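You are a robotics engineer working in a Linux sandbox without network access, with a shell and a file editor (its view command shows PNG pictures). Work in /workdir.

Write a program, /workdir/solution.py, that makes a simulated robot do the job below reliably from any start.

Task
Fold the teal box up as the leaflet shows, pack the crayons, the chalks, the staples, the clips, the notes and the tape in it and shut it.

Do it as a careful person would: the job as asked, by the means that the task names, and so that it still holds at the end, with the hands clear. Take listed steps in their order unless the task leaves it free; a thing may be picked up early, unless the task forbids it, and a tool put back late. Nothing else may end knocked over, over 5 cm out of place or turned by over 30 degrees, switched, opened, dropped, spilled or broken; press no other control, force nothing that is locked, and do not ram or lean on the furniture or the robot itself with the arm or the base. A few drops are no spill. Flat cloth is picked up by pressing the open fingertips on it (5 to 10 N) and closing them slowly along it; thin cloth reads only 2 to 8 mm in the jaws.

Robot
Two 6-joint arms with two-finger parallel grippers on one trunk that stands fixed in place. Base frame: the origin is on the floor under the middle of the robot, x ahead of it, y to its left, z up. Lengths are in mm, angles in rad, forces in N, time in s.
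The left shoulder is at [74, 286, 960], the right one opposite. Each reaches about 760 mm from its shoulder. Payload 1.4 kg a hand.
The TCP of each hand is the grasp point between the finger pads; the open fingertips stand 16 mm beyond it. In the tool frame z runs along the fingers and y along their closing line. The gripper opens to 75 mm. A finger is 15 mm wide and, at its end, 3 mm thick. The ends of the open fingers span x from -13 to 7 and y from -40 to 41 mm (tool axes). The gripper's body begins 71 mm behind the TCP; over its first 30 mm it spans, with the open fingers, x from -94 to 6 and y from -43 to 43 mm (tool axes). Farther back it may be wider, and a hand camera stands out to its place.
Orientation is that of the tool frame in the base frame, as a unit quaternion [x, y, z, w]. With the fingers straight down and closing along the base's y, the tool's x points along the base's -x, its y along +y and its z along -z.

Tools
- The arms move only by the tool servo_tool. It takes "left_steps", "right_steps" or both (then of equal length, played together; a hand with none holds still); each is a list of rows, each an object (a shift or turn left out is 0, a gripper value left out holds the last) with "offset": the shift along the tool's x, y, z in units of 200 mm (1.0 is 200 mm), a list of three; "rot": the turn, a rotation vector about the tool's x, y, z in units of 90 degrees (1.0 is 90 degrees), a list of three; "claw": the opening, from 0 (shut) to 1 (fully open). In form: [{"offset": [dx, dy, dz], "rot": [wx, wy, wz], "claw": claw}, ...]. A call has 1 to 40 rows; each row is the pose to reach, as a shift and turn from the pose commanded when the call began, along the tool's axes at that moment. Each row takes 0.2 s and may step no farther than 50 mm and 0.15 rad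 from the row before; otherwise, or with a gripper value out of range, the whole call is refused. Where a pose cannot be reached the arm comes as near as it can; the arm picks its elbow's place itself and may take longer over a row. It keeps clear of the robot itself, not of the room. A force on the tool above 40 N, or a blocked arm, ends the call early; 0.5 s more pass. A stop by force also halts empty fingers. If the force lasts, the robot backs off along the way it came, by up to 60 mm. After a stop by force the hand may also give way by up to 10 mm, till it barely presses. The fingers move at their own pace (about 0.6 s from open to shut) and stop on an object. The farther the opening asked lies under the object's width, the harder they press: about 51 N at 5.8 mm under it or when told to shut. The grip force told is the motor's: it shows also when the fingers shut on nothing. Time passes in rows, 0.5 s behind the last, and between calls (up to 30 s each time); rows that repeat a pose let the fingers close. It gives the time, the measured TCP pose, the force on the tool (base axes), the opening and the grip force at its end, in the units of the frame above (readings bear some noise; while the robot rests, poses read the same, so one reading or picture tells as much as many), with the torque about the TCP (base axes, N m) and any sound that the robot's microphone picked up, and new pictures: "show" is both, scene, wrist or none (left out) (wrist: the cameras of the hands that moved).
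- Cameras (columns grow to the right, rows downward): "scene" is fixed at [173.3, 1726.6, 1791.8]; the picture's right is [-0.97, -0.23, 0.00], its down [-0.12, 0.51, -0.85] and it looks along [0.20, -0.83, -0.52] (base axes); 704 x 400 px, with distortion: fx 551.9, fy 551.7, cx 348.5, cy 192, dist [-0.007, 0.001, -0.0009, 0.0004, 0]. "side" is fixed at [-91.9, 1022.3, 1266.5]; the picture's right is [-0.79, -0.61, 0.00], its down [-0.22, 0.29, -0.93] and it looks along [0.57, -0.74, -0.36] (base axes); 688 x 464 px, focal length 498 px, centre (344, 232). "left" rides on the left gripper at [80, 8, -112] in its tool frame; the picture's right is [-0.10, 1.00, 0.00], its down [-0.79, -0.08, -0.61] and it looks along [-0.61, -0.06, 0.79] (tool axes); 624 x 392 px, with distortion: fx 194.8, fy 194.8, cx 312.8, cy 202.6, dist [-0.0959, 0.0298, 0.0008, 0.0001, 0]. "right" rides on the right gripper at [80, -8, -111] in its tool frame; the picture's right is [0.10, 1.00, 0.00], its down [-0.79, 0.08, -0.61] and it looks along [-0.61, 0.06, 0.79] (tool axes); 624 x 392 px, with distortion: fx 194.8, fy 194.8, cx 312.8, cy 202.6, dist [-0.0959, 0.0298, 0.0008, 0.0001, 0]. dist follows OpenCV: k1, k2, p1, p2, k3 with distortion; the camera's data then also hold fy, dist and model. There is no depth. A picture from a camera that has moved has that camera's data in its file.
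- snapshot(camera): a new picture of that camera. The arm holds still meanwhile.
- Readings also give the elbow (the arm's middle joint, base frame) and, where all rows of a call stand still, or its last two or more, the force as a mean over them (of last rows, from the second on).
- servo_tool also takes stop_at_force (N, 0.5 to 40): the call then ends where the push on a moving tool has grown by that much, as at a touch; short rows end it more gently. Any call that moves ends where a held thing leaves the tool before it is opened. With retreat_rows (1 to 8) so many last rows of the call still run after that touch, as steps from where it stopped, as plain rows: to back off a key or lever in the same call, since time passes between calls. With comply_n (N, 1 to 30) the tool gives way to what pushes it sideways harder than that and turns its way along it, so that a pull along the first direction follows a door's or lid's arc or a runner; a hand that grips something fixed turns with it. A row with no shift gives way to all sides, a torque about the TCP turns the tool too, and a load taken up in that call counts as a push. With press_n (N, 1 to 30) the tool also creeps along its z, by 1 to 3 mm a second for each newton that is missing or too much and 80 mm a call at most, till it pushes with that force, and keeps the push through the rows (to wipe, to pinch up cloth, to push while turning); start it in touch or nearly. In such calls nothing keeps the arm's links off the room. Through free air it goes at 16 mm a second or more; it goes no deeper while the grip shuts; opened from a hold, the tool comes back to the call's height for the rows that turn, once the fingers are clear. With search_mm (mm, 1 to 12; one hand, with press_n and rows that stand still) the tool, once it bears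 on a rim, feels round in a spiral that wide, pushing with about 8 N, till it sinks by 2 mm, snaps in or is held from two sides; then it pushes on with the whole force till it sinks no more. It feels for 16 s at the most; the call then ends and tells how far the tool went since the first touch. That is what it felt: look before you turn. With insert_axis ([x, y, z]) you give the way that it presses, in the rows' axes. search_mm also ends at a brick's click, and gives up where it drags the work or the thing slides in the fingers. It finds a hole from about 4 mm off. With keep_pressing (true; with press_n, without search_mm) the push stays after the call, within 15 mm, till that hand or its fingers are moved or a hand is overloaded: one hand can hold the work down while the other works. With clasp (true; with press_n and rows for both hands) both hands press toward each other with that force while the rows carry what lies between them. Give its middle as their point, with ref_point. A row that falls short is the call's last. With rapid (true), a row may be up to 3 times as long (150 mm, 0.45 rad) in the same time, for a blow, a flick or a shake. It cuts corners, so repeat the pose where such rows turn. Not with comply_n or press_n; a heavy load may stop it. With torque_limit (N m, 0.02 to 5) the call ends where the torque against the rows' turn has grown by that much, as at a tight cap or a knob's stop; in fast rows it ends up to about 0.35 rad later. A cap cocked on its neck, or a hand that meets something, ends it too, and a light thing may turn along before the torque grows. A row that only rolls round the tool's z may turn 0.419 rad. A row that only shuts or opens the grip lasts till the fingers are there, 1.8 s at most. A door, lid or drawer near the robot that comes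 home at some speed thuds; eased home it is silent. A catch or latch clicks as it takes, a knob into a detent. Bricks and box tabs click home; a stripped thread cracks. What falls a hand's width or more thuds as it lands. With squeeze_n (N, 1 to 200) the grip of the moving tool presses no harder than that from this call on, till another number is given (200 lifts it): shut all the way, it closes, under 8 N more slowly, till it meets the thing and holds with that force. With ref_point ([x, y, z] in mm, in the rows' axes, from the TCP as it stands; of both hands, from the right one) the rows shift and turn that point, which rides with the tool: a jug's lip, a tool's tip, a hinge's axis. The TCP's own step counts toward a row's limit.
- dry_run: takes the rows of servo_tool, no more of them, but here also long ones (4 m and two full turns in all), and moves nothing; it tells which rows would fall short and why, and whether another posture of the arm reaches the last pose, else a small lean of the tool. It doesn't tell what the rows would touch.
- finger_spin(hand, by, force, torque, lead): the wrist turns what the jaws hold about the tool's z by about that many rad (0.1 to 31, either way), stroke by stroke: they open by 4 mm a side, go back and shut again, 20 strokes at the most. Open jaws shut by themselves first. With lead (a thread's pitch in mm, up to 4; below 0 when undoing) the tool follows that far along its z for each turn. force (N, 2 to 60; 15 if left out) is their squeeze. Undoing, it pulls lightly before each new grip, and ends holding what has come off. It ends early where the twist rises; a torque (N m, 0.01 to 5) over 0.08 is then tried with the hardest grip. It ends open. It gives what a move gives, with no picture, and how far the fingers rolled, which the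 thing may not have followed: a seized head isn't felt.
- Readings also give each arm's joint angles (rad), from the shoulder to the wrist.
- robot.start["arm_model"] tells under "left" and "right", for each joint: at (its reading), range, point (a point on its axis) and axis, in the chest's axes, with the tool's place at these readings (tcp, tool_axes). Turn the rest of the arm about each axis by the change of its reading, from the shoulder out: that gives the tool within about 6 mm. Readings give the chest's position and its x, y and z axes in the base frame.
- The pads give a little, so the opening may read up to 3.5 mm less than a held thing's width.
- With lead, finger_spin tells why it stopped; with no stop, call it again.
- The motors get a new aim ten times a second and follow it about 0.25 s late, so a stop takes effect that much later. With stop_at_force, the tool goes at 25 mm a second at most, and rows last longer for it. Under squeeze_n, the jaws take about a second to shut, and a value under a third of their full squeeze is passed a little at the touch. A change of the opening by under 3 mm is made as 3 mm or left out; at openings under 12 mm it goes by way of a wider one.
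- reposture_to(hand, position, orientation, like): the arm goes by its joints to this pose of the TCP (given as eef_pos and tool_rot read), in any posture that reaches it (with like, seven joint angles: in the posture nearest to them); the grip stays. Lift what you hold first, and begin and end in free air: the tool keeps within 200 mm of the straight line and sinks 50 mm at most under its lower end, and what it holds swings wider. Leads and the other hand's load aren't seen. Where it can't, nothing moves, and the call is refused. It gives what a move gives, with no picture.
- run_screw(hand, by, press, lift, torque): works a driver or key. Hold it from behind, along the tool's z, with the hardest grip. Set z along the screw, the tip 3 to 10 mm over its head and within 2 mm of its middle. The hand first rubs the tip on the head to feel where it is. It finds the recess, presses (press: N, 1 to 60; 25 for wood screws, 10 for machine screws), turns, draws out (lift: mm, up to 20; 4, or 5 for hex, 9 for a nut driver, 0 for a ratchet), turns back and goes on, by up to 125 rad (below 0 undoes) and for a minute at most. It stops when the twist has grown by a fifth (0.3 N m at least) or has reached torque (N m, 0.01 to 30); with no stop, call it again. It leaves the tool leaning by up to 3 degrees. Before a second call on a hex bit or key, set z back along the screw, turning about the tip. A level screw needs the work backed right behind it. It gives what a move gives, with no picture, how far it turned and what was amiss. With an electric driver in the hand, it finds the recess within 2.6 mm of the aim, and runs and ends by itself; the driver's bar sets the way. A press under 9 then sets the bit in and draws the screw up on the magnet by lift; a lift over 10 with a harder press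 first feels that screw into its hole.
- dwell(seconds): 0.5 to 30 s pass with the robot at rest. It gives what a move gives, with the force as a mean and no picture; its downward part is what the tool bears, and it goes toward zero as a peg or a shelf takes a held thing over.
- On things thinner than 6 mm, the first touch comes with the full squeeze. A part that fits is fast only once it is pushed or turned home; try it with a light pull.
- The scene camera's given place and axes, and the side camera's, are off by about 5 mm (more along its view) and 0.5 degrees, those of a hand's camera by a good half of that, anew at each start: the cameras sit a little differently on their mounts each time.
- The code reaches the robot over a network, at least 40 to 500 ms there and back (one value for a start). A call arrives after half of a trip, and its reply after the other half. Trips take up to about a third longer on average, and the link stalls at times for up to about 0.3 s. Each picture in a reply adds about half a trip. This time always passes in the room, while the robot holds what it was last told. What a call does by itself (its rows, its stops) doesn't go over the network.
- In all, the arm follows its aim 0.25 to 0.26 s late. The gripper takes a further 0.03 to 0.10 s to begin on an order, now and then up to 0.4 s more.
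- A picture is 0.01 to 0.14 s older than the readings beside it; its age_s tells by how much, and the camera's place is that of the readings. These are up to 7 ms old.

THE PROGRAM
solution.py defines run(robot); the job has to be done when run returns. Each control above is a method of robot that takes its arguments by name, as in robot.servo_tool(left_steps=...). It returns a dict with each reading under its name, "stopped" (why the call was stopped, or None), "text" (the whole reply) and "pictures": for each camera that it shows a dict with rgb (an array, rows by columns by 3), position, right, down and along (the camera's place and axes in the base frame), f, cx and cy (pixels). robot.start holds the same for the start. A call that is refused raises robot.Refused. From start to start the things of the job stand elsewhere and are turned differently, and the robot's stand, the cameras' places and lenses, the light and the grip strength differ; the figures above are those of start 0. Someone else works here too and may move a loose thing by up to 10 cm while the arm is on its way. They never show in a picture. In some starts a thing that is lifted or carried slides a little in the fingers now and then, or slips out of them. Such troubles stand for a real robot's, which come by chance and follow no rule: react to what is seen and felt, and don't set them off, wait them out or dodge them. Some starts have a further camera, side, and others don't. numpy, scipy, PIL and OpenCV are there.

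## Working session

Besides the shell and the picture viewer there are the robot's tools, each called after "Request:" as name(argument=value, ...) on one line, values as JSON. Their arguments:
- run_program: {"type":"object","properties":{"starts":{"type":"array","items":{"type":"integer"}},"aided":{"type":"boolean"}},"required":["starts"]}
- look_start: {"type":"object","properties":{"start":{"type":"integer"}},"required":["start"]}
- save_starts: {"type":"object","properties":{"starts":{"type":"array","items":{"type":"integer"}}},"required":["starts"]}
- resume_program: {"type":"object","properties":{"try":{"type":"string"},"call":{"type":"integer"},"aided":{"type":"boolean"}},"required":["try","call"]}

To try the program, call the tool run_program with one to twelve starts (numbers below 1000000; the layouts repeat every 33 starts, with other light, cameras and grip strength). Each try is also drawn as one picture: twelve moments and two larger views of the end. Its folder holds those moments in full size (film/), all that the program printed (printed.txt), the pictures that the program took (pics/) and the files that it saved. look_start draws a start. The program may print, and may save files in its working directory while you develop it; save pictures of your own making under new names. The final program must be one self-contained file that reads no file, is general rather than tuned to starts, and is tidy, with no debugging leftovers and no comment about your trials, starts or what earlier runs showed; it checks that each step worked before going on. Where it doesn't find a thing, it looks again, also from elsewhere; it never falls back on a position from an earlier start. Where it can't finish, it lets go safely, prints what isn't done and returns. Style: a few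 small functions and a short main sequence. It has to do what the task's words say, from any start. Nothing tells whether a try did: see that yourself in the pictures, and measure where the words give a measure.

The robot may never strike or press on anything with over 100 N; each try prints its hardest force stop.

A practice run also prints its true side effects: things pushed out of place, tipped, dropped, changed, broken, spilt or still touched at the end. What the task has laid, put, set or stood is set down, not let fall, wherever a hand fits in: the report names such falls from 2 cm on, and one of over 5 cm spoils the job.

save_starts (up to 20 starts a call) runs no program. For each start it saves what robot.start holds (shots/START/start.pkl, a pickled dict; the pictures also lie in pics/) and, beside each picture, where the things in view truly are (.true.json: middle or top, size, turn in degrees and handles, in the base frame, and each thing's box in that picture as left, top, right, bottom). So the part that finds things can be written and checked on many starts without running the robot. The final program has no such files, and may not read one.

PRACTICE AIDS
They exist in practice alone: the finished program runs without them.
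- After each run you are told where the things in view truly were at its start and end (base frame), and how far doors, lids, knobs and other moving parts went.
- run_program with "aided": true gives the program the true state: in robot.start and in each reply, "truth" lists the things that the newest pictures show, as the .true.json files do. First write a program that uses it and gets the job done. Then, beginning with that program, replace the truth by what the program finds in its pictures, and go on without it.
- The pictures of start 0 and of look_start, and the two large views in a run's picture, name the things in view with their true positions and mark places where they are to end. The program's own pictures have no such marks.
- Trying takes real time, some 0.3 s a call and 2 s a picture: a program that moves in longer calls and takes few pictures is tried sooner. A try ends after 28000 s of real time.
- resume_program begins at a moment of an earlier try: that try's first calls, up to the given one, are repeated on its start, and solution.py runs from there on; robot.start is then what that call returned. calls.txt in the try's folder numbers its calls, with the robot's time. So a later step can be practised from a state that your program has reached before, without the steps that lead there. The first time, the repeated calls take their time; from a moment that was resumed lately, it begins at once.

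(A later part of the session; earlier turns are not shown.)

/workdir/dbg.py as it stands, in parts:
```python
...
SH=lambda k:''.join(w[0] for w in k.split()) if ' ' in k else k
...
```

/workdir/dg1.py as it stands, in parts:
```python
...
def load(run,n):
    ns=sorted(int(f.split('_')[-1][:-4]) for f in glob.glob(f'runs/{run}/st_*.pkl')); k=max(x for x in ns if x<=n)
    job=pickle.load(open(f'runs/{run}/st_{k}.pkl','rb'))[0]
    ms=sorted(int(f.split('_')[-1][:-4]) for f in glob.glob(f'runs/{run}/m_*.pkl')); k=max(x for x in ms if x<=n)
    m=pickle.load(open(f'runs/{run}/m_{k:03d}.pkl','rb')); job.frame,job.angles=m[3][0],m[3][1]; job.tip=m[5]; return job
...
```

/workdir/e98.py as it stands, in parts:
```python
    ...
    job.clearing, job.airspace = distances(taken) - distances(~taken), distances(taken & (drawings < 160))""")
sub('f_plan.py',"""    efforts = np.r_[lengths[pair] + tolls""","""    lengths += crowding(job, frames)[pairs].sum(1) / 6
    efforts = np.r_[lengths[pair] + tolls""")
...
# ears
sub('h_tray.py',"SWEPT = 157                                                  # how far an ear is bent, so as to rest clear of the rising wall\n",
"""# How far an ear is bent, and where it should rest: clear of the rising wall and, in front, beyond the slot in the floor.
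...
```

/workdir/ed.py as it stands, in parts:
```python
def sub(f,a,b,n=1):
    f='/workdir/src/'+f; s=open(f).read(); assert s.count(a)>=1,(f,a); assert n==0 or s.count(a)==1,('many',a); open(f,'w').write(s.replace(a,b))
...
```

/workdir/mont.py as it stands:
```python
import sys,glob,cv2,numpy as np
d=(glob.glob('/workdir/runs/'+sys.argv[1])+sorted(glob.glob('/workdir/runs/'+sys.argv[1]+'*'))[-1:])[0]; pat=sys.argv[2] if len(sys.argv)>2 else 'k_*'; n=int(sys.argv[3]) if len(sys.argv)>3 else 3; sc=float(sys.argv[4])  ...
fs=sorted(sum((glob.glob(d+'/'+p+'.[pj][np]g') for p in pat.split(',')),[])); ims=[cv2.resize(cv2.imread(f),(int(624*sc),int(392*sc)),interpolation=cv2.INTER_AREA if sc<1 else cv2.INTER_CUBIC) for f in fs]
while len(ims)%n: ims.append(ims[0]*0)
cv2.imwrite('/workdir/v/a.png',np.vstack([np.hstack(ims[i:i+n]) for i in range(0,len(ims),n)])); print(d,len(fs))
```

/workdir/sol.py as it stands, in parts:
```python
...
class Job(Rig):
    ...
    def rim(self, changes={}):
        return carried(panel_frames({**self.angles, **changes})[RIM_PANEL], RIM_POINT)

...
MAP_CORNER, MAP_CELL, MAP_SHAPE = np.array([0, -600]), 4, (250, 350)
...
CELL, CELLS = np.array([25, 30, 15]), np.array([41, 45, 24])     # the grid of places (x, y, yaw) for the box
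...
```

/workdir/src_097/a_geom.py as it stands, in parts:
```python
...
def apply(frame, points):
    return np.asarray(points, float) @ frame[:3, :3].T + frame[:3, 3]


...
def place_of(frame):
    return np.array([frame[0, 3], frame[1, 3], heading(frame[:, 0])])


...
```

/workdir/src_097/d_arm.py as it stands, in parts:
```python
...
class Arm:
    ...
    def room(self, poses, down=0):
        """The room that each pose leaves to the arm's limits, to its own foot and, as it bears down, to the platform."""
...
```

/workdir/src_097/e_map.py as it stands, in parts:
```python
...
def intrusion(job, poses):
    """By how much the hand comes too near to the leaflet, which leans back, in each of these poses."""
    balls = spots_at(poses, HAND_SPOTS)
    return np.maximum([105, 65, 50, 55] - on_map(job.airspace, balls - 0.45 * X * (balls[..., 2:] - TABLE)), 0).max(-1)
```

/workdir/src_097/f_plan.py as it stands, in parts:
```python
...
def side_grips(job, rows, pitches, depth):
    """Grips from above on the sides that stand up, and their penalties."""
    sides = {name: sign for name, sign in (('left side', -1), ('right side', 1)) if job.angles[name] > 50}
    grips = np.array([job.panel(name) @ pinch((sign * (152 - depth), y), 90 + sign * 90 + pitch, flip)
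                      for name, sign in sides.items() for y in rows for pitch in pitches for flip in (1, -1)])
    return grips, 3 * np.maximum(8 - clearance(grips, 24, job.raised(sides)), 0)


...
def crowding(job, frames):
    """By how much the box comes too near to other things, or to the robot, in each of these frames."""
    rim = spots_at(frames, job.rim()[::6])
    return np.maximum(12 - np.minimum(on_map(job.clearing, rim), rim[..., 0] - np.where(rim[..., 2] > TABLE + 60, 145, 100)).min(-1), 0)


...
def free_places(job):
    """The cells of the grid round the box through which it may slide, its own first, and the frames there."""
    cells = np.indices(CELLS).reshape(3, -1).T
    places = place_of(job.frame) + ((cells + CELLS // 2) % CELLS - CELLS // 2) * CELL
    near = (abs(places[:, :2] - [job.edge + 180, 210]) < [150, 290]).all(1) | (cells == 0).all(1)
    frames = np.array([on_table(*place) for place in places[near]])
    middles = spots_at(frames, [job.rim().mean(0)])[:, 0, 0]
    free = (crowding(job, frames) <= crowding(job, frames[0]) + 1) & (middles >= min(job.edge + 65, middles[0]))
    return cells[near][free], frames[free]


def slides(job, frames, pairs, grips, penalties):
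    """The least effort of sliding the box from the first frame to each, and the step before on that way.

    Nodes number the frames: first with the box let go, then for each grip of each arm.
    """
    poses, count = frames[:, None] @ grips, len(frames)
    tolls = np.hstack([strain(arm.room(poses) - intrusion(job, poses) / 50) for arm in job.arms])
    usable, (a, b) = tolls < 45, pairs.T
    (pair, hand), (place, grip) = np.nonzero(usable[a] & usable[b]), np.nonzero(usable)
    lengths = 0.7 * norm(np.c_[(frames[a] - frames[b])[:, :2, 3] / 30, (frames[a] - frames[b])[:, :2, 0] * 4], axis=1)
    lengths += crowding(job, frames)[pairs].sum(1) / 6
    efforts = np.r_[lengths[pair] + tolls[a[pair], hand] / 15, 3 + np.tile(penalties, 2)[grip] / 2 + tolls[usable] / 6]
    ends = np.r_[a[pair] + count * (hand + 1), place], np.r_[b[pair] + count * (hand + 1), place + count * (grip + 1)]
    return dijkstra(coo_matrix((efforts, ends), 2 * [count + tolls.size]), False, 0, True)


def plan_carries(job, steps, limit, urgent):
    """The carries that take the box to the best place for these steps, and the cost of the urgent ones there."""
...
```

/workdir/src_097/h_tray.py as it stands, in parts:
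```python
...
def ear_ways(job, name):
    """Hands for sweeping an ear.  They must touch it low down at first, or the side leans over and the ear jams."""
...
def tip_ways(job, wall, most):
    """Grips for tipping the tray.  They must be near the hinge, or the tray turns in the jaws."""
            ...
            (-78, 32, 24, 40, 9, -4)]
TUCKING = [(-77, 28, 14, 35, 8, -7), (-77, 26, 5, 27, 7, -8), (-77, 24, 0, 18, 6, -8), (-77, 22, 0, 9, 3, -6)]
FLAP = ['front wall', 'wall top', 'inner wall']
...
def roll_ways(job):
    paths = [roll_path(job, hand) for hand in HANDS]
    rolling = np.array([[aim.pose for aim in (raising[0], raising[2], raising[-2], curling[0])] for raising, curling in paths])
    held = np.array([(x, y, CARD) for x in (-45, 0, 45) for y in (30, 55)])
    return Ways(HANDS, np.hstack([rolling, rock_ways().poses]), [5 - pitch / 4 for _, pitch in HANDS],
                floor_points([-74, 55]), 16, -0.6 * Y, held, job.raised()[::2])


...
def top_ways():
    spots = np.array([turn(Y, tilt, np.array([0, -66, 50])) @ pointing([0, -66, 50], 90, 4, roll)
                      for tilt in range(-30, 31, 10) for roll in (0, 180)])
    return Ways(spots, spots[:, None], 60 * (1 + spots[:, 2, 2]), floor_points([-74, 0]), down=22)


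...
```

```bash
cd /workdir; cat rl2.py; for s in 16 22 23 27 29 32 4 59 75 96; do python3 rl2.py 8 097_start$s | awk '/start fw/{n++} n!=1' | cut -c1-120; done | head -120
```

```text
import sys,re,glob
for d in sum((sorted(glob.glob(f'runs/{p}')) for p in sys.argv[2:]),[]):
    L=open(d+'/log.txt').read().split('\n'); T={}; k=0; print(d)
    for l in L:
        if 'fold_back' in l: break
        for n,v in re.findall(r'\b([a-z]+):(-?\d+)',l.split('|')[-1]): T[n]=int(v)
        if 'roll_flap' in l: k+=1
        if k>int(sys.argv[1]): break
        m=re.match(r'(\d+) (roll|rocked|top) (.) \[(.*?)\] F \[(.*?)\] o ([\d.]+)',l)
        if 'roll_flap' in l: print('   start',*[f'{n}:{T.get(n,0)}' for n in ('fw','wt','iw','lfe','rfe','ls','rs')])
        if m:
            p=[float(x) for x in m[4].split()]; F=[float(x) for x in m[5].split()]
            print(f'   {m[1]} {m[2]} {m[3]} y{p[1]:.0f} z{p[2]:.0f} F {F[1]:.0f} {F[2]:.0f} o{float(m[6]):.0f} |',*[T.get(n,0) for n in ('fw','wt','iw')],'|',*[T.get(n,0) for n in ('lfe','rfe','ls','rs')])
runs/097_start16
   start fw:52 wt:48 iw:5 lfe:108 rfe:98 ls:92 rs:92
   327 roll l y-60 z36 F -5 1 o44 | 91 86 11 | 99 99 92 92
   329 roll l y-53 z31 F -6 6 o44 | 91 91 17 | 101 101 92 92
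   331 roll l y-57 z27 F -2 9 o41 | 91 87 34 | 98 98 92 92
   333 roll l y-63 z15 F -0 8 o29 | 91 99 48 | 93 93 92 92
   335 roll l y-74 z16 F 0 8 o9 | 90 70 110 | 90 90 92 92
   342 rocked l y-68 z3 F 0 14 o9 | 90 81 100 | 90 90 92 92
   351 top l y-63 z51 F -0 19 o0 | 89 89 90 | 90 90 92 92
runs/097_start22
   start fw:52 wt:52 iw:11 lfe:98 rfe:100 ls:92 rs:92
   333 roll l y-58 z35 F -4 2 o44 | 91 92 6 | 99 100 92 92
   335 roll l y-48 z32 F -7 7 o44 | 91 94 13 | 99 99 92 92
   337 roll l y-52 z23 F -1 6 o41 | 91 98 29 | 99 94 92 92
   339 roll l y-57 z12 F -0 6 o30 | 91 99 52 | 99 93 92 92
   341 roll l y-69 z12 F 2 5 o9 | 90 70 110 | 90 90 92 92
   348 rocked l y-67 z5 F 1 14 o9 | 90 80 100 | 90 90 92 92
   360 top l y-63 z51 F 1 18 o0 | 89 88 91 | 90 90 92 92
runs/097_start23
   start fw:50 wt:46 iw:12 lfe:109 rfe:100 ls:92 rs:92
   378 roll l y-59 z38 F -3 3 o44 | 91 88 7 | 100 100 92 92
   380 roll l y-56 z39 F -7 9 o44 | 91 88 13 | 107 107 92 92
   382 roll l y-59 z38 F -4 18 o41 | 91 78 35 | 104 104 92 92
   384 roll l y-59 z34 F -3 16 o42 | 91 75 45 | 102 102 92 92
   386 roll l y-65 z13 F -0 6 o30 | 91 99 52 | 91 91 92 92
   388 roll l y-75 z14 F -1 9 o8 | 90 70 110 | 90 90 92 92
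   395 rocked l y-70 z6 F -0 14 o9 | 90 78 103 | 90 90 92 92
   400 rocked l y-69 z7 F -2 16 o9 | 90 80 101 | 90 90 92 92
   409 top l y-66 z53 F 1 22 o0 | 89 89 90 | 90 90 92 92
runs/097_start27
   start fw:52 wt:50 iw:1 lfe:99 rfe:100 ls:92 rs:92
   332 roll l y-57 z36 F -4 2 o44 | 91 88 7 | 99 100 92 92
   334 roll l y-50 z33 F -7 7 o44 | 91 92 12 | 101 101 92 92
   336 roll l y-55 z30 F -2 11 o41 | 91 87 29 | 99 99 92 92
   338 roll l y-59 z13 F -1 7 o30 | 90 99 48 | 92 92 92 92
   340 roll l y-71 z13 F 1 7 o8 | 90 70 110 | 90 90 92 92
   347 rocked l y-68 z3 F 0 13 o9 | 90 80 100 | 90 90 92 92
   356 top l y-64 z51 F -1 20 o0 | 89 88 91 | 90 90 92 92
runs/097_start29
   start fw:52 wt:51 iw:1 lfe:100 rfe:98 ls:92 rs:92
   354 roll l y-59 z36 F -4 2 o44 | 91 88 6 | 100 99 92 92
   356 roll l y-48 z32 F -5 6 o44 | 91 93 13 | 100 100 92 92
   358 roll l y-51 z29 F -1 12 o41 | 91 88 32 | 98 98 92 92
   360 roll l y-57 z15 F -1 8 o30 | 91 99 48 | 93 93 92 92
   362 roll l y-68 z15 F 2 7 o9 | 90 70 110 | 90 90 92 92
   369 rocked l y-68 z3 F -0 12 o9 | 90 80 100 | 90 90 92 92
   381 top l y-65 z50 F 1 20 o0 | 89 87 92 | 90 90 92 92
runs/097_start32
   start fw:52 wt:50 iw:13 lfe:96 rfe:100 ls:92 rs:92
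   385 roll l y-59 z35 F -4 1 o44 | 91 88 7 | 97 100 92 92
   387 roll l y-53 z31 F -8 6 o44 | 91 93 13 | 100 100 92 92
   389 roll l y-56 z28 F -2 8 o41 | 91 89 30 | 98 98 92 92
   391 roll l y-63 z14 F -1 6 o28 | 91 99 50 | 93 93 92 92
   393 roll l y-74 z15 F 1 6 o9 | 90 68 112 | 90 90 92 92
   400 rocked l y-69 z2 F -0 9 o9 | 90 80 100 | 90 90 92 92
   409 top l y-64 z50 F -0 18 o0 | 89 87 92 | 90 90 92 92
runs/097_start4
   start fw:52 wt:51 iw:1 lfe:99 rfe:99 ls:92 rs:92
   393 roll l y-57 z36 F -4 2 o44 | 91 90 7 | 99 99 92 92
   395 roll l y-51 z34 F -7 8 o44 | 91 92 13 | 101 101 92 92
   397 roll l y-55 z30 F -2 12 o41 | 91 86 34 | 99 99 92 92
   399 roll l y-60 z14 F -1 8 o29 | 90 98 52 | 92 92 92 92
   401 roll l y-72 z14 F 2 8 o8 | 90 70 110 | 90 90 92 92
   408 rocked l y-68 z4 F -0 14 o9 | 90 80 100 | 90 90 92 92
   417 top l y-65 z52 F -1 21 o0 | 89 88 91 | 90 90 92 92
runs/097_start59
   start fw:52 wt:50 iw:12 lfe:97 rfe:96 ls:92 rs:92
   371 roll l y-59 z37 F -2 3 o44 | 91 93 6 | 97 96 92 92
   373 roll l y-50 z32 F -6 6 o44 | 91 97 15 | 96 96 92 92
   378 roll l y-52 z18 F 0 4 o42 | 91 98 32 | 93 93 92 92
   380 roll l y-60 z9 F 1 4 o30 | 88 98 54 | 90 90 92 92
   382 roll l y-70 z10 F 3 4 o8 | 90 70 110 | 90 90 92 92
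   389 rocked l y-70 z8 F 1 16 o9 | 90 80 100 | 90 90 92 92
   398 top l y-66 z53 F -1 21 o0 | 89 90 89 | 90 90 92 92
runs/097_start75
   start fw:51 wt:44 iw:6 lfe:99 rfe:100 ls:92 rs:92
   382 roll l y-55 z34 F -6 3 o44 | 91 87 15 | 99 100 92 92
   384 roll l y-41 z30 F -6 7 o44 | 91 89 22 | 99 100 92 92
   386 roll l y-45 z9 F -1 3 o41 | 91 98 37 | 99 93 92 92
   391 roll l y-51 z4 F -1 8 o29 | 89 98 55 | 99 90 92 92
   393 roll l y-64 z6 F 4 5 o9 | 90 72 108 | 99 90 92 92
   400 rocked l y-65 z4 F -2 15 o9 | 90 81 100 | 90 90 92 92
   412 top l y-67 z48 F -0 20 o0 | 89 86 93 | 90 90 92 92
runs/097_start96
   start fw:52 wt:46 iw:22 lfe:98 rfe:98 ls:92 rs:92
   345 roll l y-60 z33 F -5 0 o42 | 86 78 36 | 98 98 92 92
   347 roll l y-53 z26 F -6 3 o42 | 91 84 38 | 98 98 92 92
   349 roll l y-57 z16 F -2 2 o42 | 88 89 41 | 92 92 92 92
   354 roll l y-62 z8 F -0 4 o29 | 88 93 60 | 90 90 92 92
   359 roll l y-72 z9 F 1 2 o8 | 90 71 109 | 90 90 92 92
   366 rocked l y-68 z5 F -1 14 o9 | 90 80 101 | 90 90 92 92
   371 rocked l y-68 z4 F -1 18 o9 | 90 81 100 | 90 90 92 92
   380 top l y-64 z51 F -0 17 o0 | 89 87 92 | 90 90 92 92
```

```bash
cd /workdir; grep -E "####|arrange|choose|!" runs/097_start21/log.txt | cut -c1-200 | head -40; python3 mont.py 097_start21 'k_403_*,k_438_*,k_401_*,k_284_*' 2 1.0
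```

```text
#### 0 get_bearings
#### 46 fold_sides
#### 46 crease left side
   left choose 0
   left choose way -1 0
   left choose 1
   left choose way -1 0
#### 80 crease left side
#### 80 crease left side
   left choose 1
   left choose way -1 0
  ! 89 ['stopped in row 6 (left hand): the held thing left the tool; the commanded pose is now the measured one']
   left choose 3
   left choose way -1 0
#### 123 crease right side
   left choose 10
   left choose way 1 0
   left choose 10
   left choose way 1 0
#### 160 crease right side
   left choose 11
   left choose way 1 0
   left choose 10
   left choose way 1 0
#### 200 fold_front
#### 200 fold_ear left front ear
   left arrange 67 -> [451. 126. -99.] [67.] hops []
   left choose hold [55. 42.  3.] cost 25 22
#### 227 fold_ear right front ear
   right choose hold [-55.  42.   3.] cost 20 2
#### 254 raise_wall front wall
   left choose 4
#### 270 lock_wall
#### 270 roll_flap
   left arrange 199 -> [ 447.  126. -100.] [199.   0.] hops []
   left choose hold [45. 30.  3.] cost 201 46
#### 290 recover
  ! 291 ['stopped in row 3 (left hand): the force on the tool passed its limit at 40 N (the readings are from after the stop); the commanded pose is now the mea']
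#### 303 roll_flap
   left arrange 53 -> [ 448.  124. -100.] [53.  0.] hops []
/workdir/runs/097_start21 4
```

View /workdir/v/a.png

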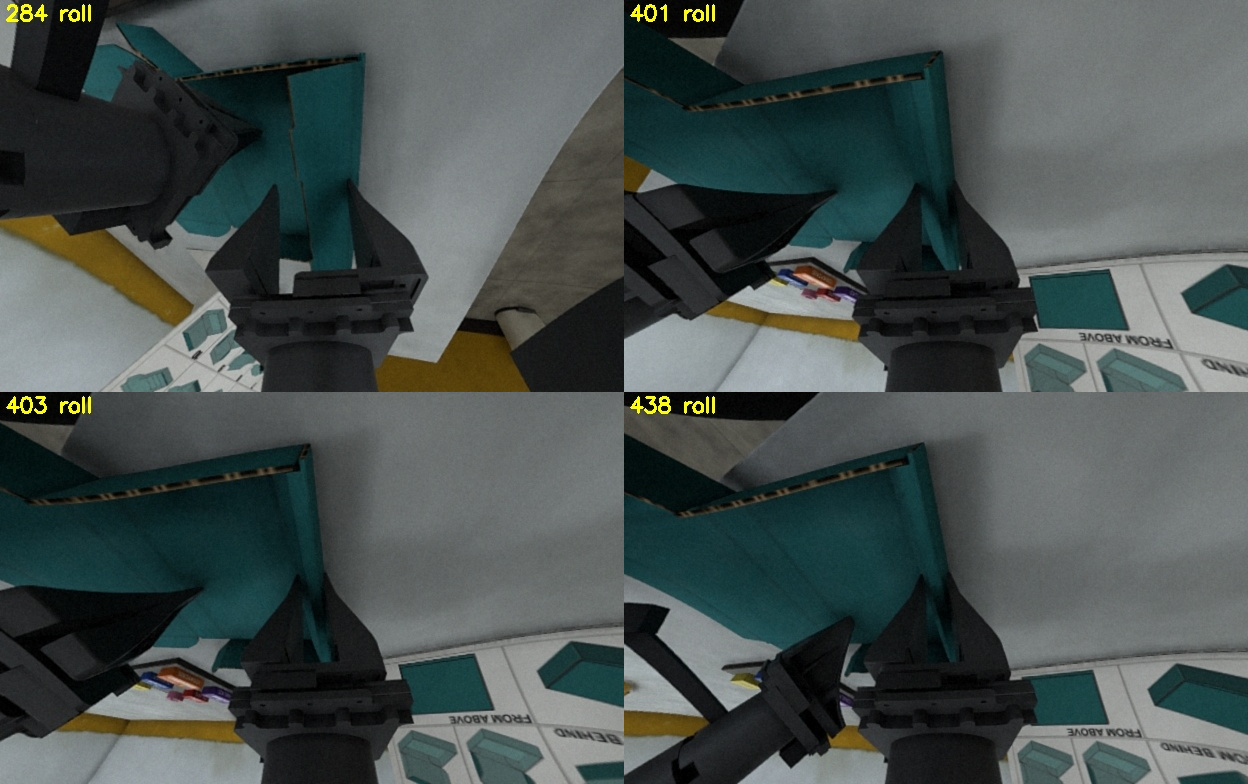

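```bash
cd /workdir; ls runs/097_start21/*.pkl | grep st_ ; cat tmap.py; cat up.py | head -30
```

```text
runs/097_start21/st_103.pkl
runs/097_start21/st_123.pkl
runs/097_start21/st_144.pkl
runs/097_start21/st_160.pkl
runs/097_start21/st_180.pkl
runs/097_start21/st_200.pkl
runs/097_start21/st_227.pkl
runs/097_start21/st_254.pkl
runs/097_start21/st_270.pkl
runs/097_start21/st_303.pkl
runs/097_start21/st_334.pkl
runs/097_start21/st_369.pkl
runs/097_start21/st_415.pkl
runs/097_start21/st_447.pkl
runs/097_start21/st_46.pkl
runs/097_start21/st_488.pkl
runs/097_start21/st_520.pkl
runs/097_start21/st_564.pkl
runs/097_start21/st_64.pkl
runs/097_start21/st_80.pkl
from dbg import *
import glob
def load(f):
    V,frame,T=pickle.load(open(f,'rb')); out=[]
    for rgb,P,fo,c,d,clear in V:
        cv2_blur=cv2.GaussianBlur; cv2.GaussianBlur=lambda a,*k:a
        v=View(dict(rgb=rgb,right=P[:3,0],down=P[:3,1],along=P[:3,2],position=P[:3,3],f=fo[0],fy=fo[1],cx=c[0],cy=c[1],dist=d)); cv2.GaussianBlur=cv2_blur; v.clear=clear; out.append(v)
    return out,frame,T
if __name__=='__main__':
  ims=[]
  for f in sys.argv[1:]:
    V,frame,T=load(f); job=type('J',(),{})(); job.frame=frame; t0=time.time(); job.things={k:locate(V,k,BOARD) for k in THINGS}; print(time.time()-t0); b=T['teal box']; W=on_table(*b['centre'][:2],b['yaw'])@inv(frame); print([(k,(apply(W,f[:3,3])-T[k]['centre'])[:2].round(),round((place_of(W@f)[2]-T[k]['yaw']+45)%90-45)) for k,f in job.things.items()]); map_table(job,V)
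    cells = np.dstack([*np.indices(MAP_SHAPE) * MAP_CELL + MAP_CORNER[:, None, None], np.full(MAP_SHAPE, TABLE)])
    acc=np.zeros((*MAP_SHAPE,3)); w=np.zeros(MAP_SHAPE)+1e-20
    for v in V:
        p=apply(inv(v.pose),cells); px=v.project(p); k=sample(v.clear,px,0)*(p[...,2]>.45*norm(p,axis=-1))/norm(p,axis=-1)**6; w+=k
        acc+=np.dstack([sample(v.rgb[...,c],px) for c in (2,1,0)])*k[...,None]
    im=np.uint8(np.clip(acc/w[...,None]*1.4,0,255)); im[(job.clearing>0)&(job.clearing<=5)]=(0,0,255); im[(job.airspace>0)&(job.airspace<=5)]=(0,255,0); im[int(job.edge/4)]=(255,0,0)
    ims.append(im[::-1,::-1]); print(f,job.edge)
  cv2.imwrite('v/a.png',dv.tile(ims,4) if (dv:=__import__('dv')) else 0)
import sys, cv2, numpy as np
# up.py in out x0 y0 x1 y1 scale [gain]
a=sys.argv
im=cv2.imread(a[1]); x0,y0,x1,y1=map(int,a[3:7]); s=float(a[7]); g=float(a[8]) if len(a)>8 else 1
im=cv2.resize(im[y0:y1,x0:x1],None,fx=s,fy=s,interpolation=cv2.INTER_CUBIC)
cv2.imwrite(a[2],np.clip(im*g,0,255).astype(np.uint8))
```

```bash
cd /workdir; export OMP_NUM_THREADS=1 OPENBLAS_NUM_THREADS=1; cat > t_pl.py <<'E'
from dbg import *
job,n,T=pickle.load(open(f'runs/{sys.argv[1]}/st_{sys.argv[2]}.pkl','rb'))
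job.robot=type('R',(),{'n':n})()
print(place_of(job.frame),job.edge,{SH(k):round(v) for k,v in job.angles.items()})
cells,frames=free_places(job); print(len(frames),crowding(job,frames[0]))
grips,pen=side_grips(job,(-25,25),range(-30,31,15),28)
pairs=cKDTree(cells,boxsize=CELLS).query_pairs(1.5,output_type='ndarray')
eff,bef=slides(job,frames,pairs,grips,pen+15*(1+grips[:,2,2])); c=len(frames)
print(np.isfinite(eff[:c]).sum())
ok=np.nonzero(np.isfinite(eff[:c]))[0]
for i in ok[:30]: print(place_of(frames[i]),eff[i],crowding(job,frames[i]))
im=np.zeros((*MAP_SHAPE,3),np.uint8); im[job.clearing<0]=(0,0,200); im[job.airspace<=0]=(0,200,0); im[int(job.edge/4)]=(255,0,0)
for p in apply(job.frame,job.rim()): im[int(p[0]/4),int((p[1]+600)/4)]=(255,255,255)
cv2.imwrite('v/a.png',cv2.resize(im[::-1,::-1],None,fx=2,fy=2,interpolation=0))
E
python3 t_pl.py 097_start21 270
```

```text
[446.5 125.7 -99.7] 208.0 {'floor': 0, 'fw': 34, 'wt': 0, 'iw': 0, 'bw': 0, 'lid': 0, 'tuck': 0, 'rs': 94, 'rfe': 99, 'rbe': -45, 'rw': 0, 'ls': 90, 'lfe': 95, 'lbe': -43, 'lw': 0}
446 0.0
1
[446.5 125.7 -99.7] 0.0 0.0
```

```bash
cd /workdir; awk '/raise_wall/{p=1} p' runs/097_start47/log.txt | cut -c1-300 | head -50
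```

```text
#### 390 raise_wall front wall
   left arrange 688 -> [430. 210. 113.] [688. 959.] hops []
   left choose 675
394 seel ok 0.81/0.01 d[-6.6 -0.5 -1.3] rs:94 rfe:101 rbe:-44 ls:95 lfe:101 lbe:-44 | rs:92 rfe:99 rbe:-45 iw:1 lfe:100 box 412,199,742 113 t0
399 tip l [101.9 -77.9  47.4] F [-0.7  3.2  7.7] o 2.1 rs:88 rfe:98 rbe:-45 fw:56 wt:1 iw:1 bw:-15 lfe:99 box 453,212,804 108 t56
404 seel BAD 0.13/0.59 d[ 0.  0. -0.] rs:94 rfe:101 rbe:-44 ls:95 lfe:101 lbe:-44 | rs:92 rfe:98 rbe:-45 fw:25 wt:1 iw:1 bw:7 lfe:99 box 436,193,759 117 t14
407 seel BAD 0.44/0.14 d[ 0. -0. -0.] fw:8 rs:94 rfe:101 rbe:-44 ls:95 lfe:99 lbe:-44 | lbe:-45 ls:92 bw:7 lid:3 lfe:99 rs:92 rbe:-45 box 436,193,759 117 t14
410 seel BAD 0.11/0.23 d[ 0.  0. -0.] fw:56 rs:94 rfe:101 rbe:-44 ls:96 lfe:101 lbe:-44 | rbe:-45 rs:92 rlw:-1 bw:7 rfe:98 lid:3 fw:25 wt:1 box 436,193,759 117 t14
413 seel BAD 0.12/0.33 d[ 0.  0. -0.] fw:33 tuck:60 rs:94 rfe:101 rbe:-44 ls:96 lfe:101 lbe:-44 | rlw:-1 rbe:-45 lid:3 bw:7 rs:92 rfe:98 box 436,193,759 117 t14
416 seel BAD 0.28/0.64 d[ 0.  0. -0.] fw:32 tuck:104 rs:93 rfe:101 rbe:-44 ls:95 lfe:101 lbe:-44 | lid:3 rlw:-1 bw:7 rbe:-45 lbe:-45 rs:92 box 436,193,759 117 t14
419 seel BAD 0.08/0.21 d[ 0. -0. -0.] fw:32 tuck:104 rs:94 rfe:102 rbe:-44 ls:95 lfe:101 lbe:-44 | lid:3 rlw:-1 bw:7 lbe:-45 rbe:-45 ls:92 box 437,193,759 117 t14
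422 seel BAD 0.25/0.22 d[ 0.  0. -0.] fw:32 tuck:74 rs:90 rfe:101 rbe:-46 ls:95 lfe:101 lbe:-44 | lid:3 rlw:-1 bw:7 rbe:-45 lbe:-45 rs:92 box 437,193,759 117 t14
425 seel BAD 0.24/0.21 d[ 0. -0. -0.] fw:34 tuck:60 rs:93 rfe:101 rbe:-43 ls:95 lfe:101 lbe:-44 | lid:3 rlw:-1 bw:7 lbe:-45 rbe:-45 box 437,193,759 117 t14
428 seel BAD 0.33/0.22 d[ 0. -0. -0.] fw:33 tuck:72 rs:93 rfe:101 rbe:-45 ls:95 lfe:101 lbe:-45 | lid:3 rlw:-1 bw:7 lbe:-45 rbe:-45 ls:92 box 437,193,759 117 t14
431 seel BAD 0.15/0.20 d[ 0.  0. -0.] fw:29 rs:96 rfe:101 rbe:-40 ls:97 lfe:101 lbe:-44 | bw:7 rbe:-45 rs:92 lid:3 lbe:-45 ls:92 rlw:-1 rfe:98 box 437,193,759 117 t14
434 seel BAD 0.10/0.53 d[ 0.  0. -0.] rs:94 rfe:101 rbe:-44 ls:95 lfe:101 lbe:-44 | rfe:98 rs:92 lfe:99 fw:25 wt:1 ls:92 iw:1 bw:7 box 437,193,759 117 t14
437 seel BAD 0.19/0.39 d[ 0.  0. -0.] fw:27 rs:94 rfe:101 rbe:-44 ls:95 lfe:101 lbe:-44 | rbe:-45 rs:92 rlw:-1 bw:7 rfe:98 lid:3 fw:25 box 437,193,759 117 t14
441 seer BAD 0.15/0.26 d[ 0. -0. -0.] fw:8 rs:93 rfe:101 rbe:-44 ls:95 lfe:101 lbe:-44 | lbe:-45 ls:92 bw:7 lid:3 lfe:99 rbe:-45 rs:92 box 438,193,759 117 t14
444 seer BAD 0.14/0.29 d[ 0. -0. -0.] fw:8 rs:94 rfe:101 rbe:-44 ls:95 lfe:101 lbe:-44 | lbe:-45 ls:92 bw:7 lid:3 lfe:99 rbe:-45 rs:92 box 438,193,759 117 t14
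447 seer BAD 0.13/0.25 d[ 0. -0. -0.] fw:6 rs:93 rfe:101 rbe:-44 ls:95 lfe:101 lbe:-44 | lbe:-44 ls:92 bw:7 lid:3 lfe:99 rbe:-45 box 439,193,759 117 t14
450 seer BAD 0.28/0.14 d[ 0. -0. -0.] fw:29 rs:92 rfe:101 rbe:-44 ls:85 lfe:101 lbe:-12 | lid:3 lbe:-44 bw:7 ls:92 rlw:-1 rbe:-45 box 439,193,759 117 t13
453 seer BAD 0.25/0.16 d[ 0.  0. -0.] fw:34 rs:95 rfe:100 rbe:-43 ls:28 lfe:101 | lid:3 bw:7 rlw:-1 rbe:-45 lbe:-44 rs:92 box 439,193,759 117 t13
456 seer BAD 0.34/0.18 d[ 0. -0. -0.] fw:32 rs:91 rfe:101 rbe:-43 lfe:100 | lbe:-44 lid:3 ls:92 bw:7 lfe:99 box 439,193,759 117 t13
459 seer BAD 0.43/0.15 d[ 0. -0. -0.] fw:27 rs:94 rfe:101 rbe:-44 ls:93 lfe:101 | lbe:-44 lid:3 ls:92 bw:7 lfe:99 rlw:-1 box 439,193,759 117 t13
462 seer BAD 0.42/0.17 d[ 0. -0. -0.] fw:27 rs:93 rfe:101 rbe:-44 ls:95 lfe:101 lbe:-12 | lbe:-44 lid:3 ls:92 bw:7 lfe:99 rbe:-45 box 439,193,759 117 t13
465 seer BAD 0.25/0.23 d[ 0. -0. -0.] fw:29 rs:93 rfe:101 rbe:-44 ls:94 lfe:101 lbe:-12 | lbe:-44 lid:3 ls:92 bw:7 lfe:99 rbe:-45 box 439,193,759 117 t13
468 seer BAD 0.12/0.26 d[ 0. -0. -0.] rs:96 rfe:101 rbe:-44 ls:95 lfe:101 lbe:-44 | lbe:-44 ls:92 bw:7 lid:3 lfe:99 rbe:-45 box 440,193,759 117 t13
471 seer BAD 0.13/0.23 d[ 0. -0. -0.] fw:6 rs:97 rfe:101 rbe:-44 ls:95 lfe:101 lbe:-44 | lbe:-44 ls:92 bw:7 lid:2 lfe:99 rbe:-45 box 440,193,759 117 t14
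474 seer BAD 0.14/0.22 d[ 0. -0. -0.] fw:2 rs:97 rfe:100 rbe:-44 ls:95 lfe:101 lbe:-44 | lbe:-44 ls:92 bw:7 lid:2 lfe:99 rbe:-45 box 440,193,759 117 t13
Traceback (most recent call last):
  File "/workdir/dbg.py", line 87, in full
    for st in steps: sol.persist(job,getattr(sol,st) if isinstance(st,str) else st)
                     ~~~~~~~~~~~^^^^^^^^^^^^^^^^^^^^^^^^^^^^^^^^^^^^^^^^^^^^^^^^^^^
  File "/workdir/sol.py", line 2153, in persist
    return step(job)
  File "/workdir/dbg.py", line 78, in g
    n=job.robot.n; print(f'#### {n} {name}',*[x for x in a if isinstance(x,str)]); r=f(job,*a,**k)
                                                                                     ~^^^^^^^^^^^^
  File "/workdir/sol.py", line 2128, in fold_front
    raise_wall(job, 'front wall', 70, 24, [roll_ways(job)])
    ~~~~~~~~~~^^^^^^^^^^^^^^^^^^^^^^^^^^^^^^^^^^^^^^^^^^^^^
  File "/workdir/dbg.py", line 78, in g
    n=job.robot.n; print(f'#### {n} {name}',*[x for x in a if isinstance(x,str)]); r=f(job,*a,**k)
                                                                                     ~^^^^^^^^^^^^
  File "/workdir/sol.py", line 1548, in raise_wall
    work_on(job, wall, wanted, step, 4)
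    ~~~~~~~^^^^^^^^^^^^^^^^^^^^^^^^^^^^
  File "/workdir/sol.py", line 1313, in work_on
    review(job, outcomes(job, name, *((-60, 108) if 'ear' in name else (max(before - 12, 0), min(before + 60, 108)))))
    ~~~~~~^^^^^^^^^^^^^^^^^^^^^^^^^^^^^^^^^^^^^^^^^^^^^^^^^^^^^^^^^^^^^^^^^^^^^^^^^^^^^^^^^^^^^^^^^^^^^^^^^^^^^^^^^^^^
```

```bash
cd /workdir; export OMP_NUM_THREADS=1 OPENBLAS_NUM_THREADS=1; ls runs/097_start47/st_*; grep -E "####|arrange|choose" runs/097_start47/log.txt | cut -c1-160 | head -50; cat >> t_pl.py <<'E'
poses=frames[:1,None]@grips
for arm in job.arms: print(arm.name,arm.room(poses).round(2),intrusion(job,poses).round())
print('nbrs',pairs[(pairs==0).any(1)].tolist())
import shutil; shutil.copy('v/a.png',f'v/m_{sys.argv[1]}.png')
E
python3 t_pl.py 097_start21 270; python3 t_pl.py 097_start47 390; python3 -c "
import cv2,numpy as np
cv2.imwrite('v/a.png',np.hstack([cv2.imread('v/m_097_start21.png'),cv2.imread('v/m_097_start47.png')]))"
```

```text
runs/097_start47/st_100.pkl
runs/097_start47/st_119.pkl
runs/097_start47/st_154.pkl
runs/097_start47/st_174.pkl
runs/097_start47/st_192.pkl
runs/097_start47/st_208.pkl
runs/097_start47/st_228.pkl
runs/097_start47/st_248.pkl
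runs/097_start47/st_284.pkl
runs/097_start47/st_331.pkl
runs/097_start47/st_390.pkl
runs/097_start47/st_46.pkl
runs/097_start47/st_61.pkl
runs/097_start47/st_76.pkl
#### 0 get_bearings
#### 46 fold_sides
#### 46 crease left side
   left choose 17
   left choose way 1 -10
#### 47 recover
   left choose 18
   left choose way 1 -10
#### 62 recover
   left choose 84
   left choose way 1 -15
   left choose 62
   left choose way 1 -10
#### 119 crease left side
#### 119 crease left side
   left arrange 84 -> [435. 146.  60.] [0.] hops [(np.int32(1), 5)]
   left choose 0
   left choose way 1 0
   left choose 0
   left choose way 1 0
#### 174 crease right side
   left choose 1
   left choose way -1 0
   left choose 0
   left choose way -1 0
#### 208 crease right side
   left choose 1
   left choose way -1 0
   left choose 1
   left choose way -1 0
#### 248 fold_front
#### 248 fold_ear left front ear
   left arrange 727 -> [394. 115.  44.] [18.] hops [(np.int32(0), 3)]
   right choose hold [55. 42.  3.] cost 15 4
   left arrange 111 -> [333. 324. 174.] [14.] hops [(np.int32(0), 7), (np.int32(0), 10)]
   left choose hold [-0. 42.  3.] cost 12 9
#### 331 fold_ear right front ear
   left arrange 1079 -> [410. 267. 159.] [21.] hops [(np.int32(0), 4)]
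   left arrange 348 -> [427. 211. 115.] [12.] hops [(np.int32(0), 15), (np.int32(0), 9)]
   left choose hold [-55.  42.   3.] cost 6 2
#### 390 raise_wall front wall
   left arrange 688 -> [430. 210. 113.] [688. 959.] hops []
   left choose 675
    n=job.robot.n; print(f'#### {n} {name}',*[x for x in a if isinstance(x,str)]); r=f(job,*a,**k)
    n=job.robot.n; print(f'#### {n} {name}',*[x for x in a if isinstance(x,str)]); r=f(job,*a,**k)
[446.5 125.7 -99.7] 208.0 {'floor': 0, 'fw': 34, 'wt': 0, 'iw': 0, 'bw': 0, 'lid': 0, 'tuck': 0, 'rs': 94, 'rfe': 99, 'rbe': -45, 'rw': 0, 'ls': 90, 'lfe': 95, 'lbe': -43, 'lw': 0}
446 0.0
1
[446.5 125.7 -99.7] 0.0 0.0
left [[-0.9 -0.4 -0.9  0.2 -0.9  0.7 -0.9  1.1 -1.2  0.8 -0.9 -1.1 -0.9 -0.2 -0.9  0.5 -0.9  1.  -1.2  1.1  0.7 -0.3  1.  -0.3  0.6 -0.4 -0.  -0.5 -0.9 -0.6  1.2 -0.4  0.8 -0.4  0.2 -0.5 -0.8 -0.5 -1.7
  -0.6]] [[ 0. 19.  0.  0.  0.  0.  0.  0.  0.  0.  0. 26.  0. 16.  0.  0.  0.  0.  0.  0.  0.  0.  0.  0.  0.  0.  0.  0.  0.  0.  0.  0.  0.  0.  0.  0.  0.  0.  0.  0.]]
right [[-3.  -3.9 -2.3 -3.2 -1.8 -2.5 -1.4 -1.9 -1.1 -1.4 -3.6 -4.6 -2.8 -3.8 -2.2 -3.  -1.7 -2.4 -1.3 -1.8  0.7  0.1  0.7  0.   0.2 -0.  -0.4 -0.1 -1.1 -0.3  0.9 -0.1  0.4 -0.1 -0.3 -0.1 -1.  -0.2 -1.8
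  -0.8]] [[ 0. 19.  0.  0.  0.  0.  0.  0.  0.  0.  0. 26.  0. 16.  0.  0.  0.  0.  0.  0.  0.  0.  0.  0.  0.  0.  0.  0.  0.  0.  0.  0.  0.  0.  0.  0.  0.  0.  0.  0.]]
nbrs []
[429.8 209.8 113.1] 184.0 {'floor': 0, 'fw': 0, 'wt': 0, 'iw': 0, 'bw': 0, 'lid': 0, 'tuck': 0, 'rs': 94, 'rfe': 101, 'rbe': -46, 'rw': 0, 'ls': 95, 'lfe': 101, 'lbe': -44, 'lw': 0}
658 0.0
1
[429.8 209.8 113.1] 0.0 0.0
left [[ 1.2 -0.1  0.9 -0.2  0.5 -0.2 -0.1 -0.4 -0.9 -0.5  1.   0.   1.  -0.1  0.7 -0.1  0.3 -0.3 -0.2 -0.4 -0.8 -0.1 -0.7  0.3 -0.6  0.7 -0.6  1.  -0.6  0.7 -0.7  0.2 -0.6  0.5 -0.6  0.8 -0.5  0.5 -0.5
   0.2]] [[0. 0. 0. 0. 0. 0. 0. 0. 5. 0. 0. 0. 0. 0. 0. 0. 0. 0. 0. 0. 0. 0. 0. 0. 0. 0. 0. 0. 0. 0. 0. 0. 0. 0. 0. 0. 0. 0. 0. 0.]]
right [[ 0.  -0.7 -1.  -0.7 -2.2 -0.7 -3.3 -1.8 -4.5 -3.   0.7 -0.7 -0.3 -0.6 -1.3 -0.6 -2.4 -1.  -3.4 -2.1 -4.6 -6.2 -3.4 -5.  -2.3 -3.8 -1.4 -2.6 -0.6 -1.6 -3.7 -5.2 -2.6 -4.  -1.6 -2.9 -0.7 -1.9 -0.3
  -0.9]] [[0. 0. 0. 0. 0. 0. 0. 0. 5. 0. 0. 0. 0. 0. 0. 0. 0. 0. 0. 0. 0. 0. 0. 0. 0. 0. 0. 0. 0. 0. 0. 0. 0. 0. 0. 0. 0. 0. 0. 0.]]
nbrs []
```

View /workdir/v/a.png

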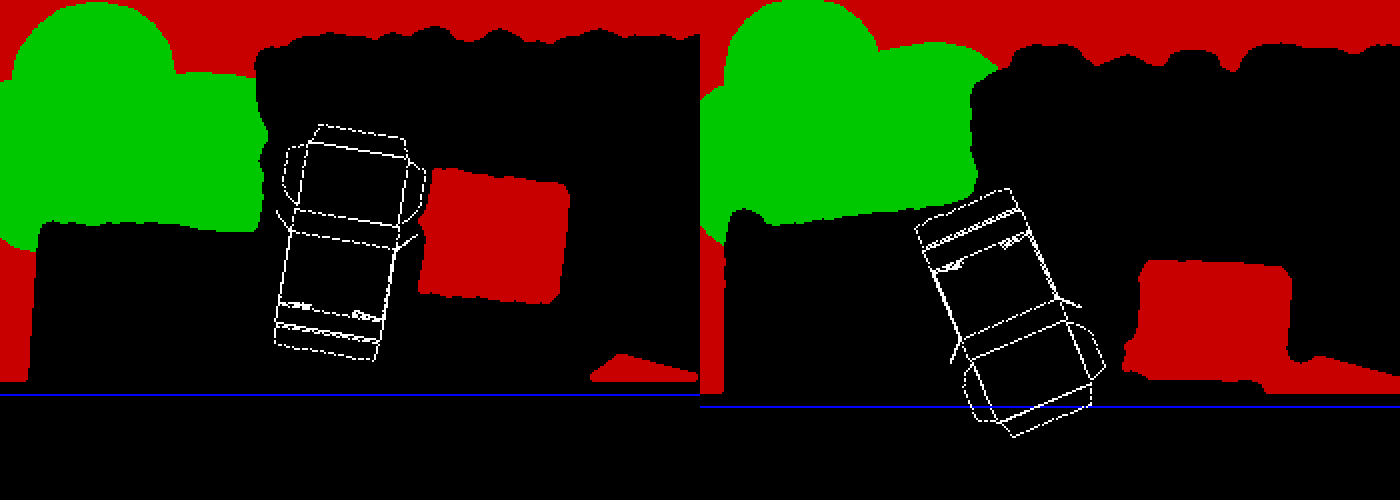

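```bash
cd /workdir; export OMP_NUM_THREADS=1 OPENBLAS_NUM_THREADS=1; for d in runs/09[4-7]_start*; do grep -H "arrange.*hops \[\]" $d/log.txt; done | sed 's/runs.//; s/.log.txt//' | awk '{ if ($4+0>50) print }' | cut -c1-150; echo; grep -c arrange runs/096_start*/log.txt | tr '\n' ' '
cat > t_pl2.py <<'E'
from dbg import *
for src,n,f in (('097_start21',270,lambda j:[roll_ways(j),top_ways()]),('097_start21',200,lambda j:[ear_ways(j,'left front ear')]),('097_start21',254,lambda j:[tip_ways(j,'front wall',70),roll_ways(j)]),('097_start47',390,lambda j:[tip_ways(j,'front wall',70),roll_ways(j)]),('097_start47',248,lambda j:[ear_ways(j,'left front ear')]),('097_start47',331,lambda j:[ear_ways(j,'right front ear')])):
    job,n,T=pickle.load(open(f'runs/{src}/st_{n}.pkl','rb')); job.robot=type('R',(),{'n':n})()
    t0=time.time(); c,there=plan_carries(job,f(job),25,1); print(src,n,round(time.time()-t0,1),len(free_places(job)[0]),[crowding(job,r).round().tolist() for _,_,r in c])
E
cat > e99.py <<'E'
from ed import *
sub('f_plan.py','free = (crowding(job, frames) <= crowding(job, frames[0]) + 1) &','free = (crowding(job, frames) <= max(crowding(job, frames[0]) + 1, 9)) &')
sub('f_plan.py','lengths += crowding(job, frames)[pairs].sum(1) / 6','lengths += crowding(job, frames)[pairs].sum(1) / 2')
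sub('h_tray.py','TUCKING = [(-77, 28, 14, 35, 8, -7), (-77, 26, 5, 27, 7, -8), (-77, 24, 0, 18, 6, -8), (-77, 22, 0, 9, 3, -6)]','TUCKING = [(-77, 28, 14, 35, 8, -7), (-77, 20, 4, 31, 7, -10), (-77, 12, 0, 29, 6, -12), (-77, 12, 0, 9, 3, -6)]')
E
PYTHONPATH=. python3 e99.py; python3 mk.py; python3 t_pl2.py
```

```text
094_start42:   left arrange 430 -> [418. 204. -35.] [430. 482.] hops []
094_start42:   left arrange 781 -> [416. 234.  10.] [781.  16.] hops []
094_start42:   left arrange 786 -> [416. 234.  10.] [786.  16.] hops []
094_start63:   left arrange 1701 -> [366.  80.  -8.] [1701.   16.] hops []
094_start63:   left arrange 1011 -> [366.  80.  -8.] [1011.   16.] hops []
094_start7:   left arrange 111 -> [395. 150. -86.] [111.] hops []
097_start21:   left arrange 67 -> [451. 126. -99.] [67.] hops []
097_start21:   left arrange 199 -> [ 447.  126. -100.] [199.   0.] hops []
097_start21:   left arrange 53 -> [ 448.  124. -100.] [53.  0.] hops []
097_start21:   left arrange 68 -> [424. 122. -94.] [68.  0.] hops []
097_start47:   left arrange 688 -> [430. 210. 113.] [688. 959.] hops []

runs/096_start10/log.txt:10 runs/096_start11/log.txt:8 runs/096_start13/log.txt:8 runs/096_start14/log.txt:11 runs/096_start16/log.txt:2 runs/096_start18/log.txt:8 runs/096_start19/log.txt:9 runs/096_start21/log.txt:8 runs/096_start59/log.txt:10 runs/096_start6/log.txt:10 runs/096_start75/log.txt:8 runs/096_start96/log.txt:10    left arrange 453 -> [397. 276. 170.] [16.  0.] hops [(np.int32(0), 12)]
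097_start21 270 2.9 586 [[0.0, 6.0, 0.0, 0.0, 0.0, 0.0, 0.0, 0.0, 0.0, 0.0, 0.0, 0.0]]
   left arrange 67 -> [ 301.  276. -174.] [18.] hops [(np.int32(0), 10)]
097_start21 200 1.9 428 [[0.0, 5.0, 2.0, 0.0, 0.0, 0.0, 0.0, 0.0, 0.0, 0.0]]
   left arrange 4 -> [ 400.  271. -175.] [ 2. 16.] hops [(np.int32(0), 10)]
097_start21 254 3.5 531 [[0.0, 5.0, 0.0, 0.0, 0.0, 0.0, 0.0, 0.0, 0.0, 0.0]]
   left arrange 688 -> [405. 270. 173.] [ 6. 15.] hops [(np.int32(0), 5)]
097_start47 390 5.9 844 [[0.0, 4.0, 5.0, 0.0, 0.0]]
   left arrange 727 -> [394. 115.  44.] [18.] hops [(np.int32(0), 3)]
097_start47 248 2.7 691 [[0.0, 0.0, 0.0]]
   left arrange 1079 -> [410. 237. 114.] [10.] hops [(np.int32(0), 6)]
097_start47 331 4.1 817 [[0.0, 0.0, 0.0, 0.0, 4.0, 0.0]]
```

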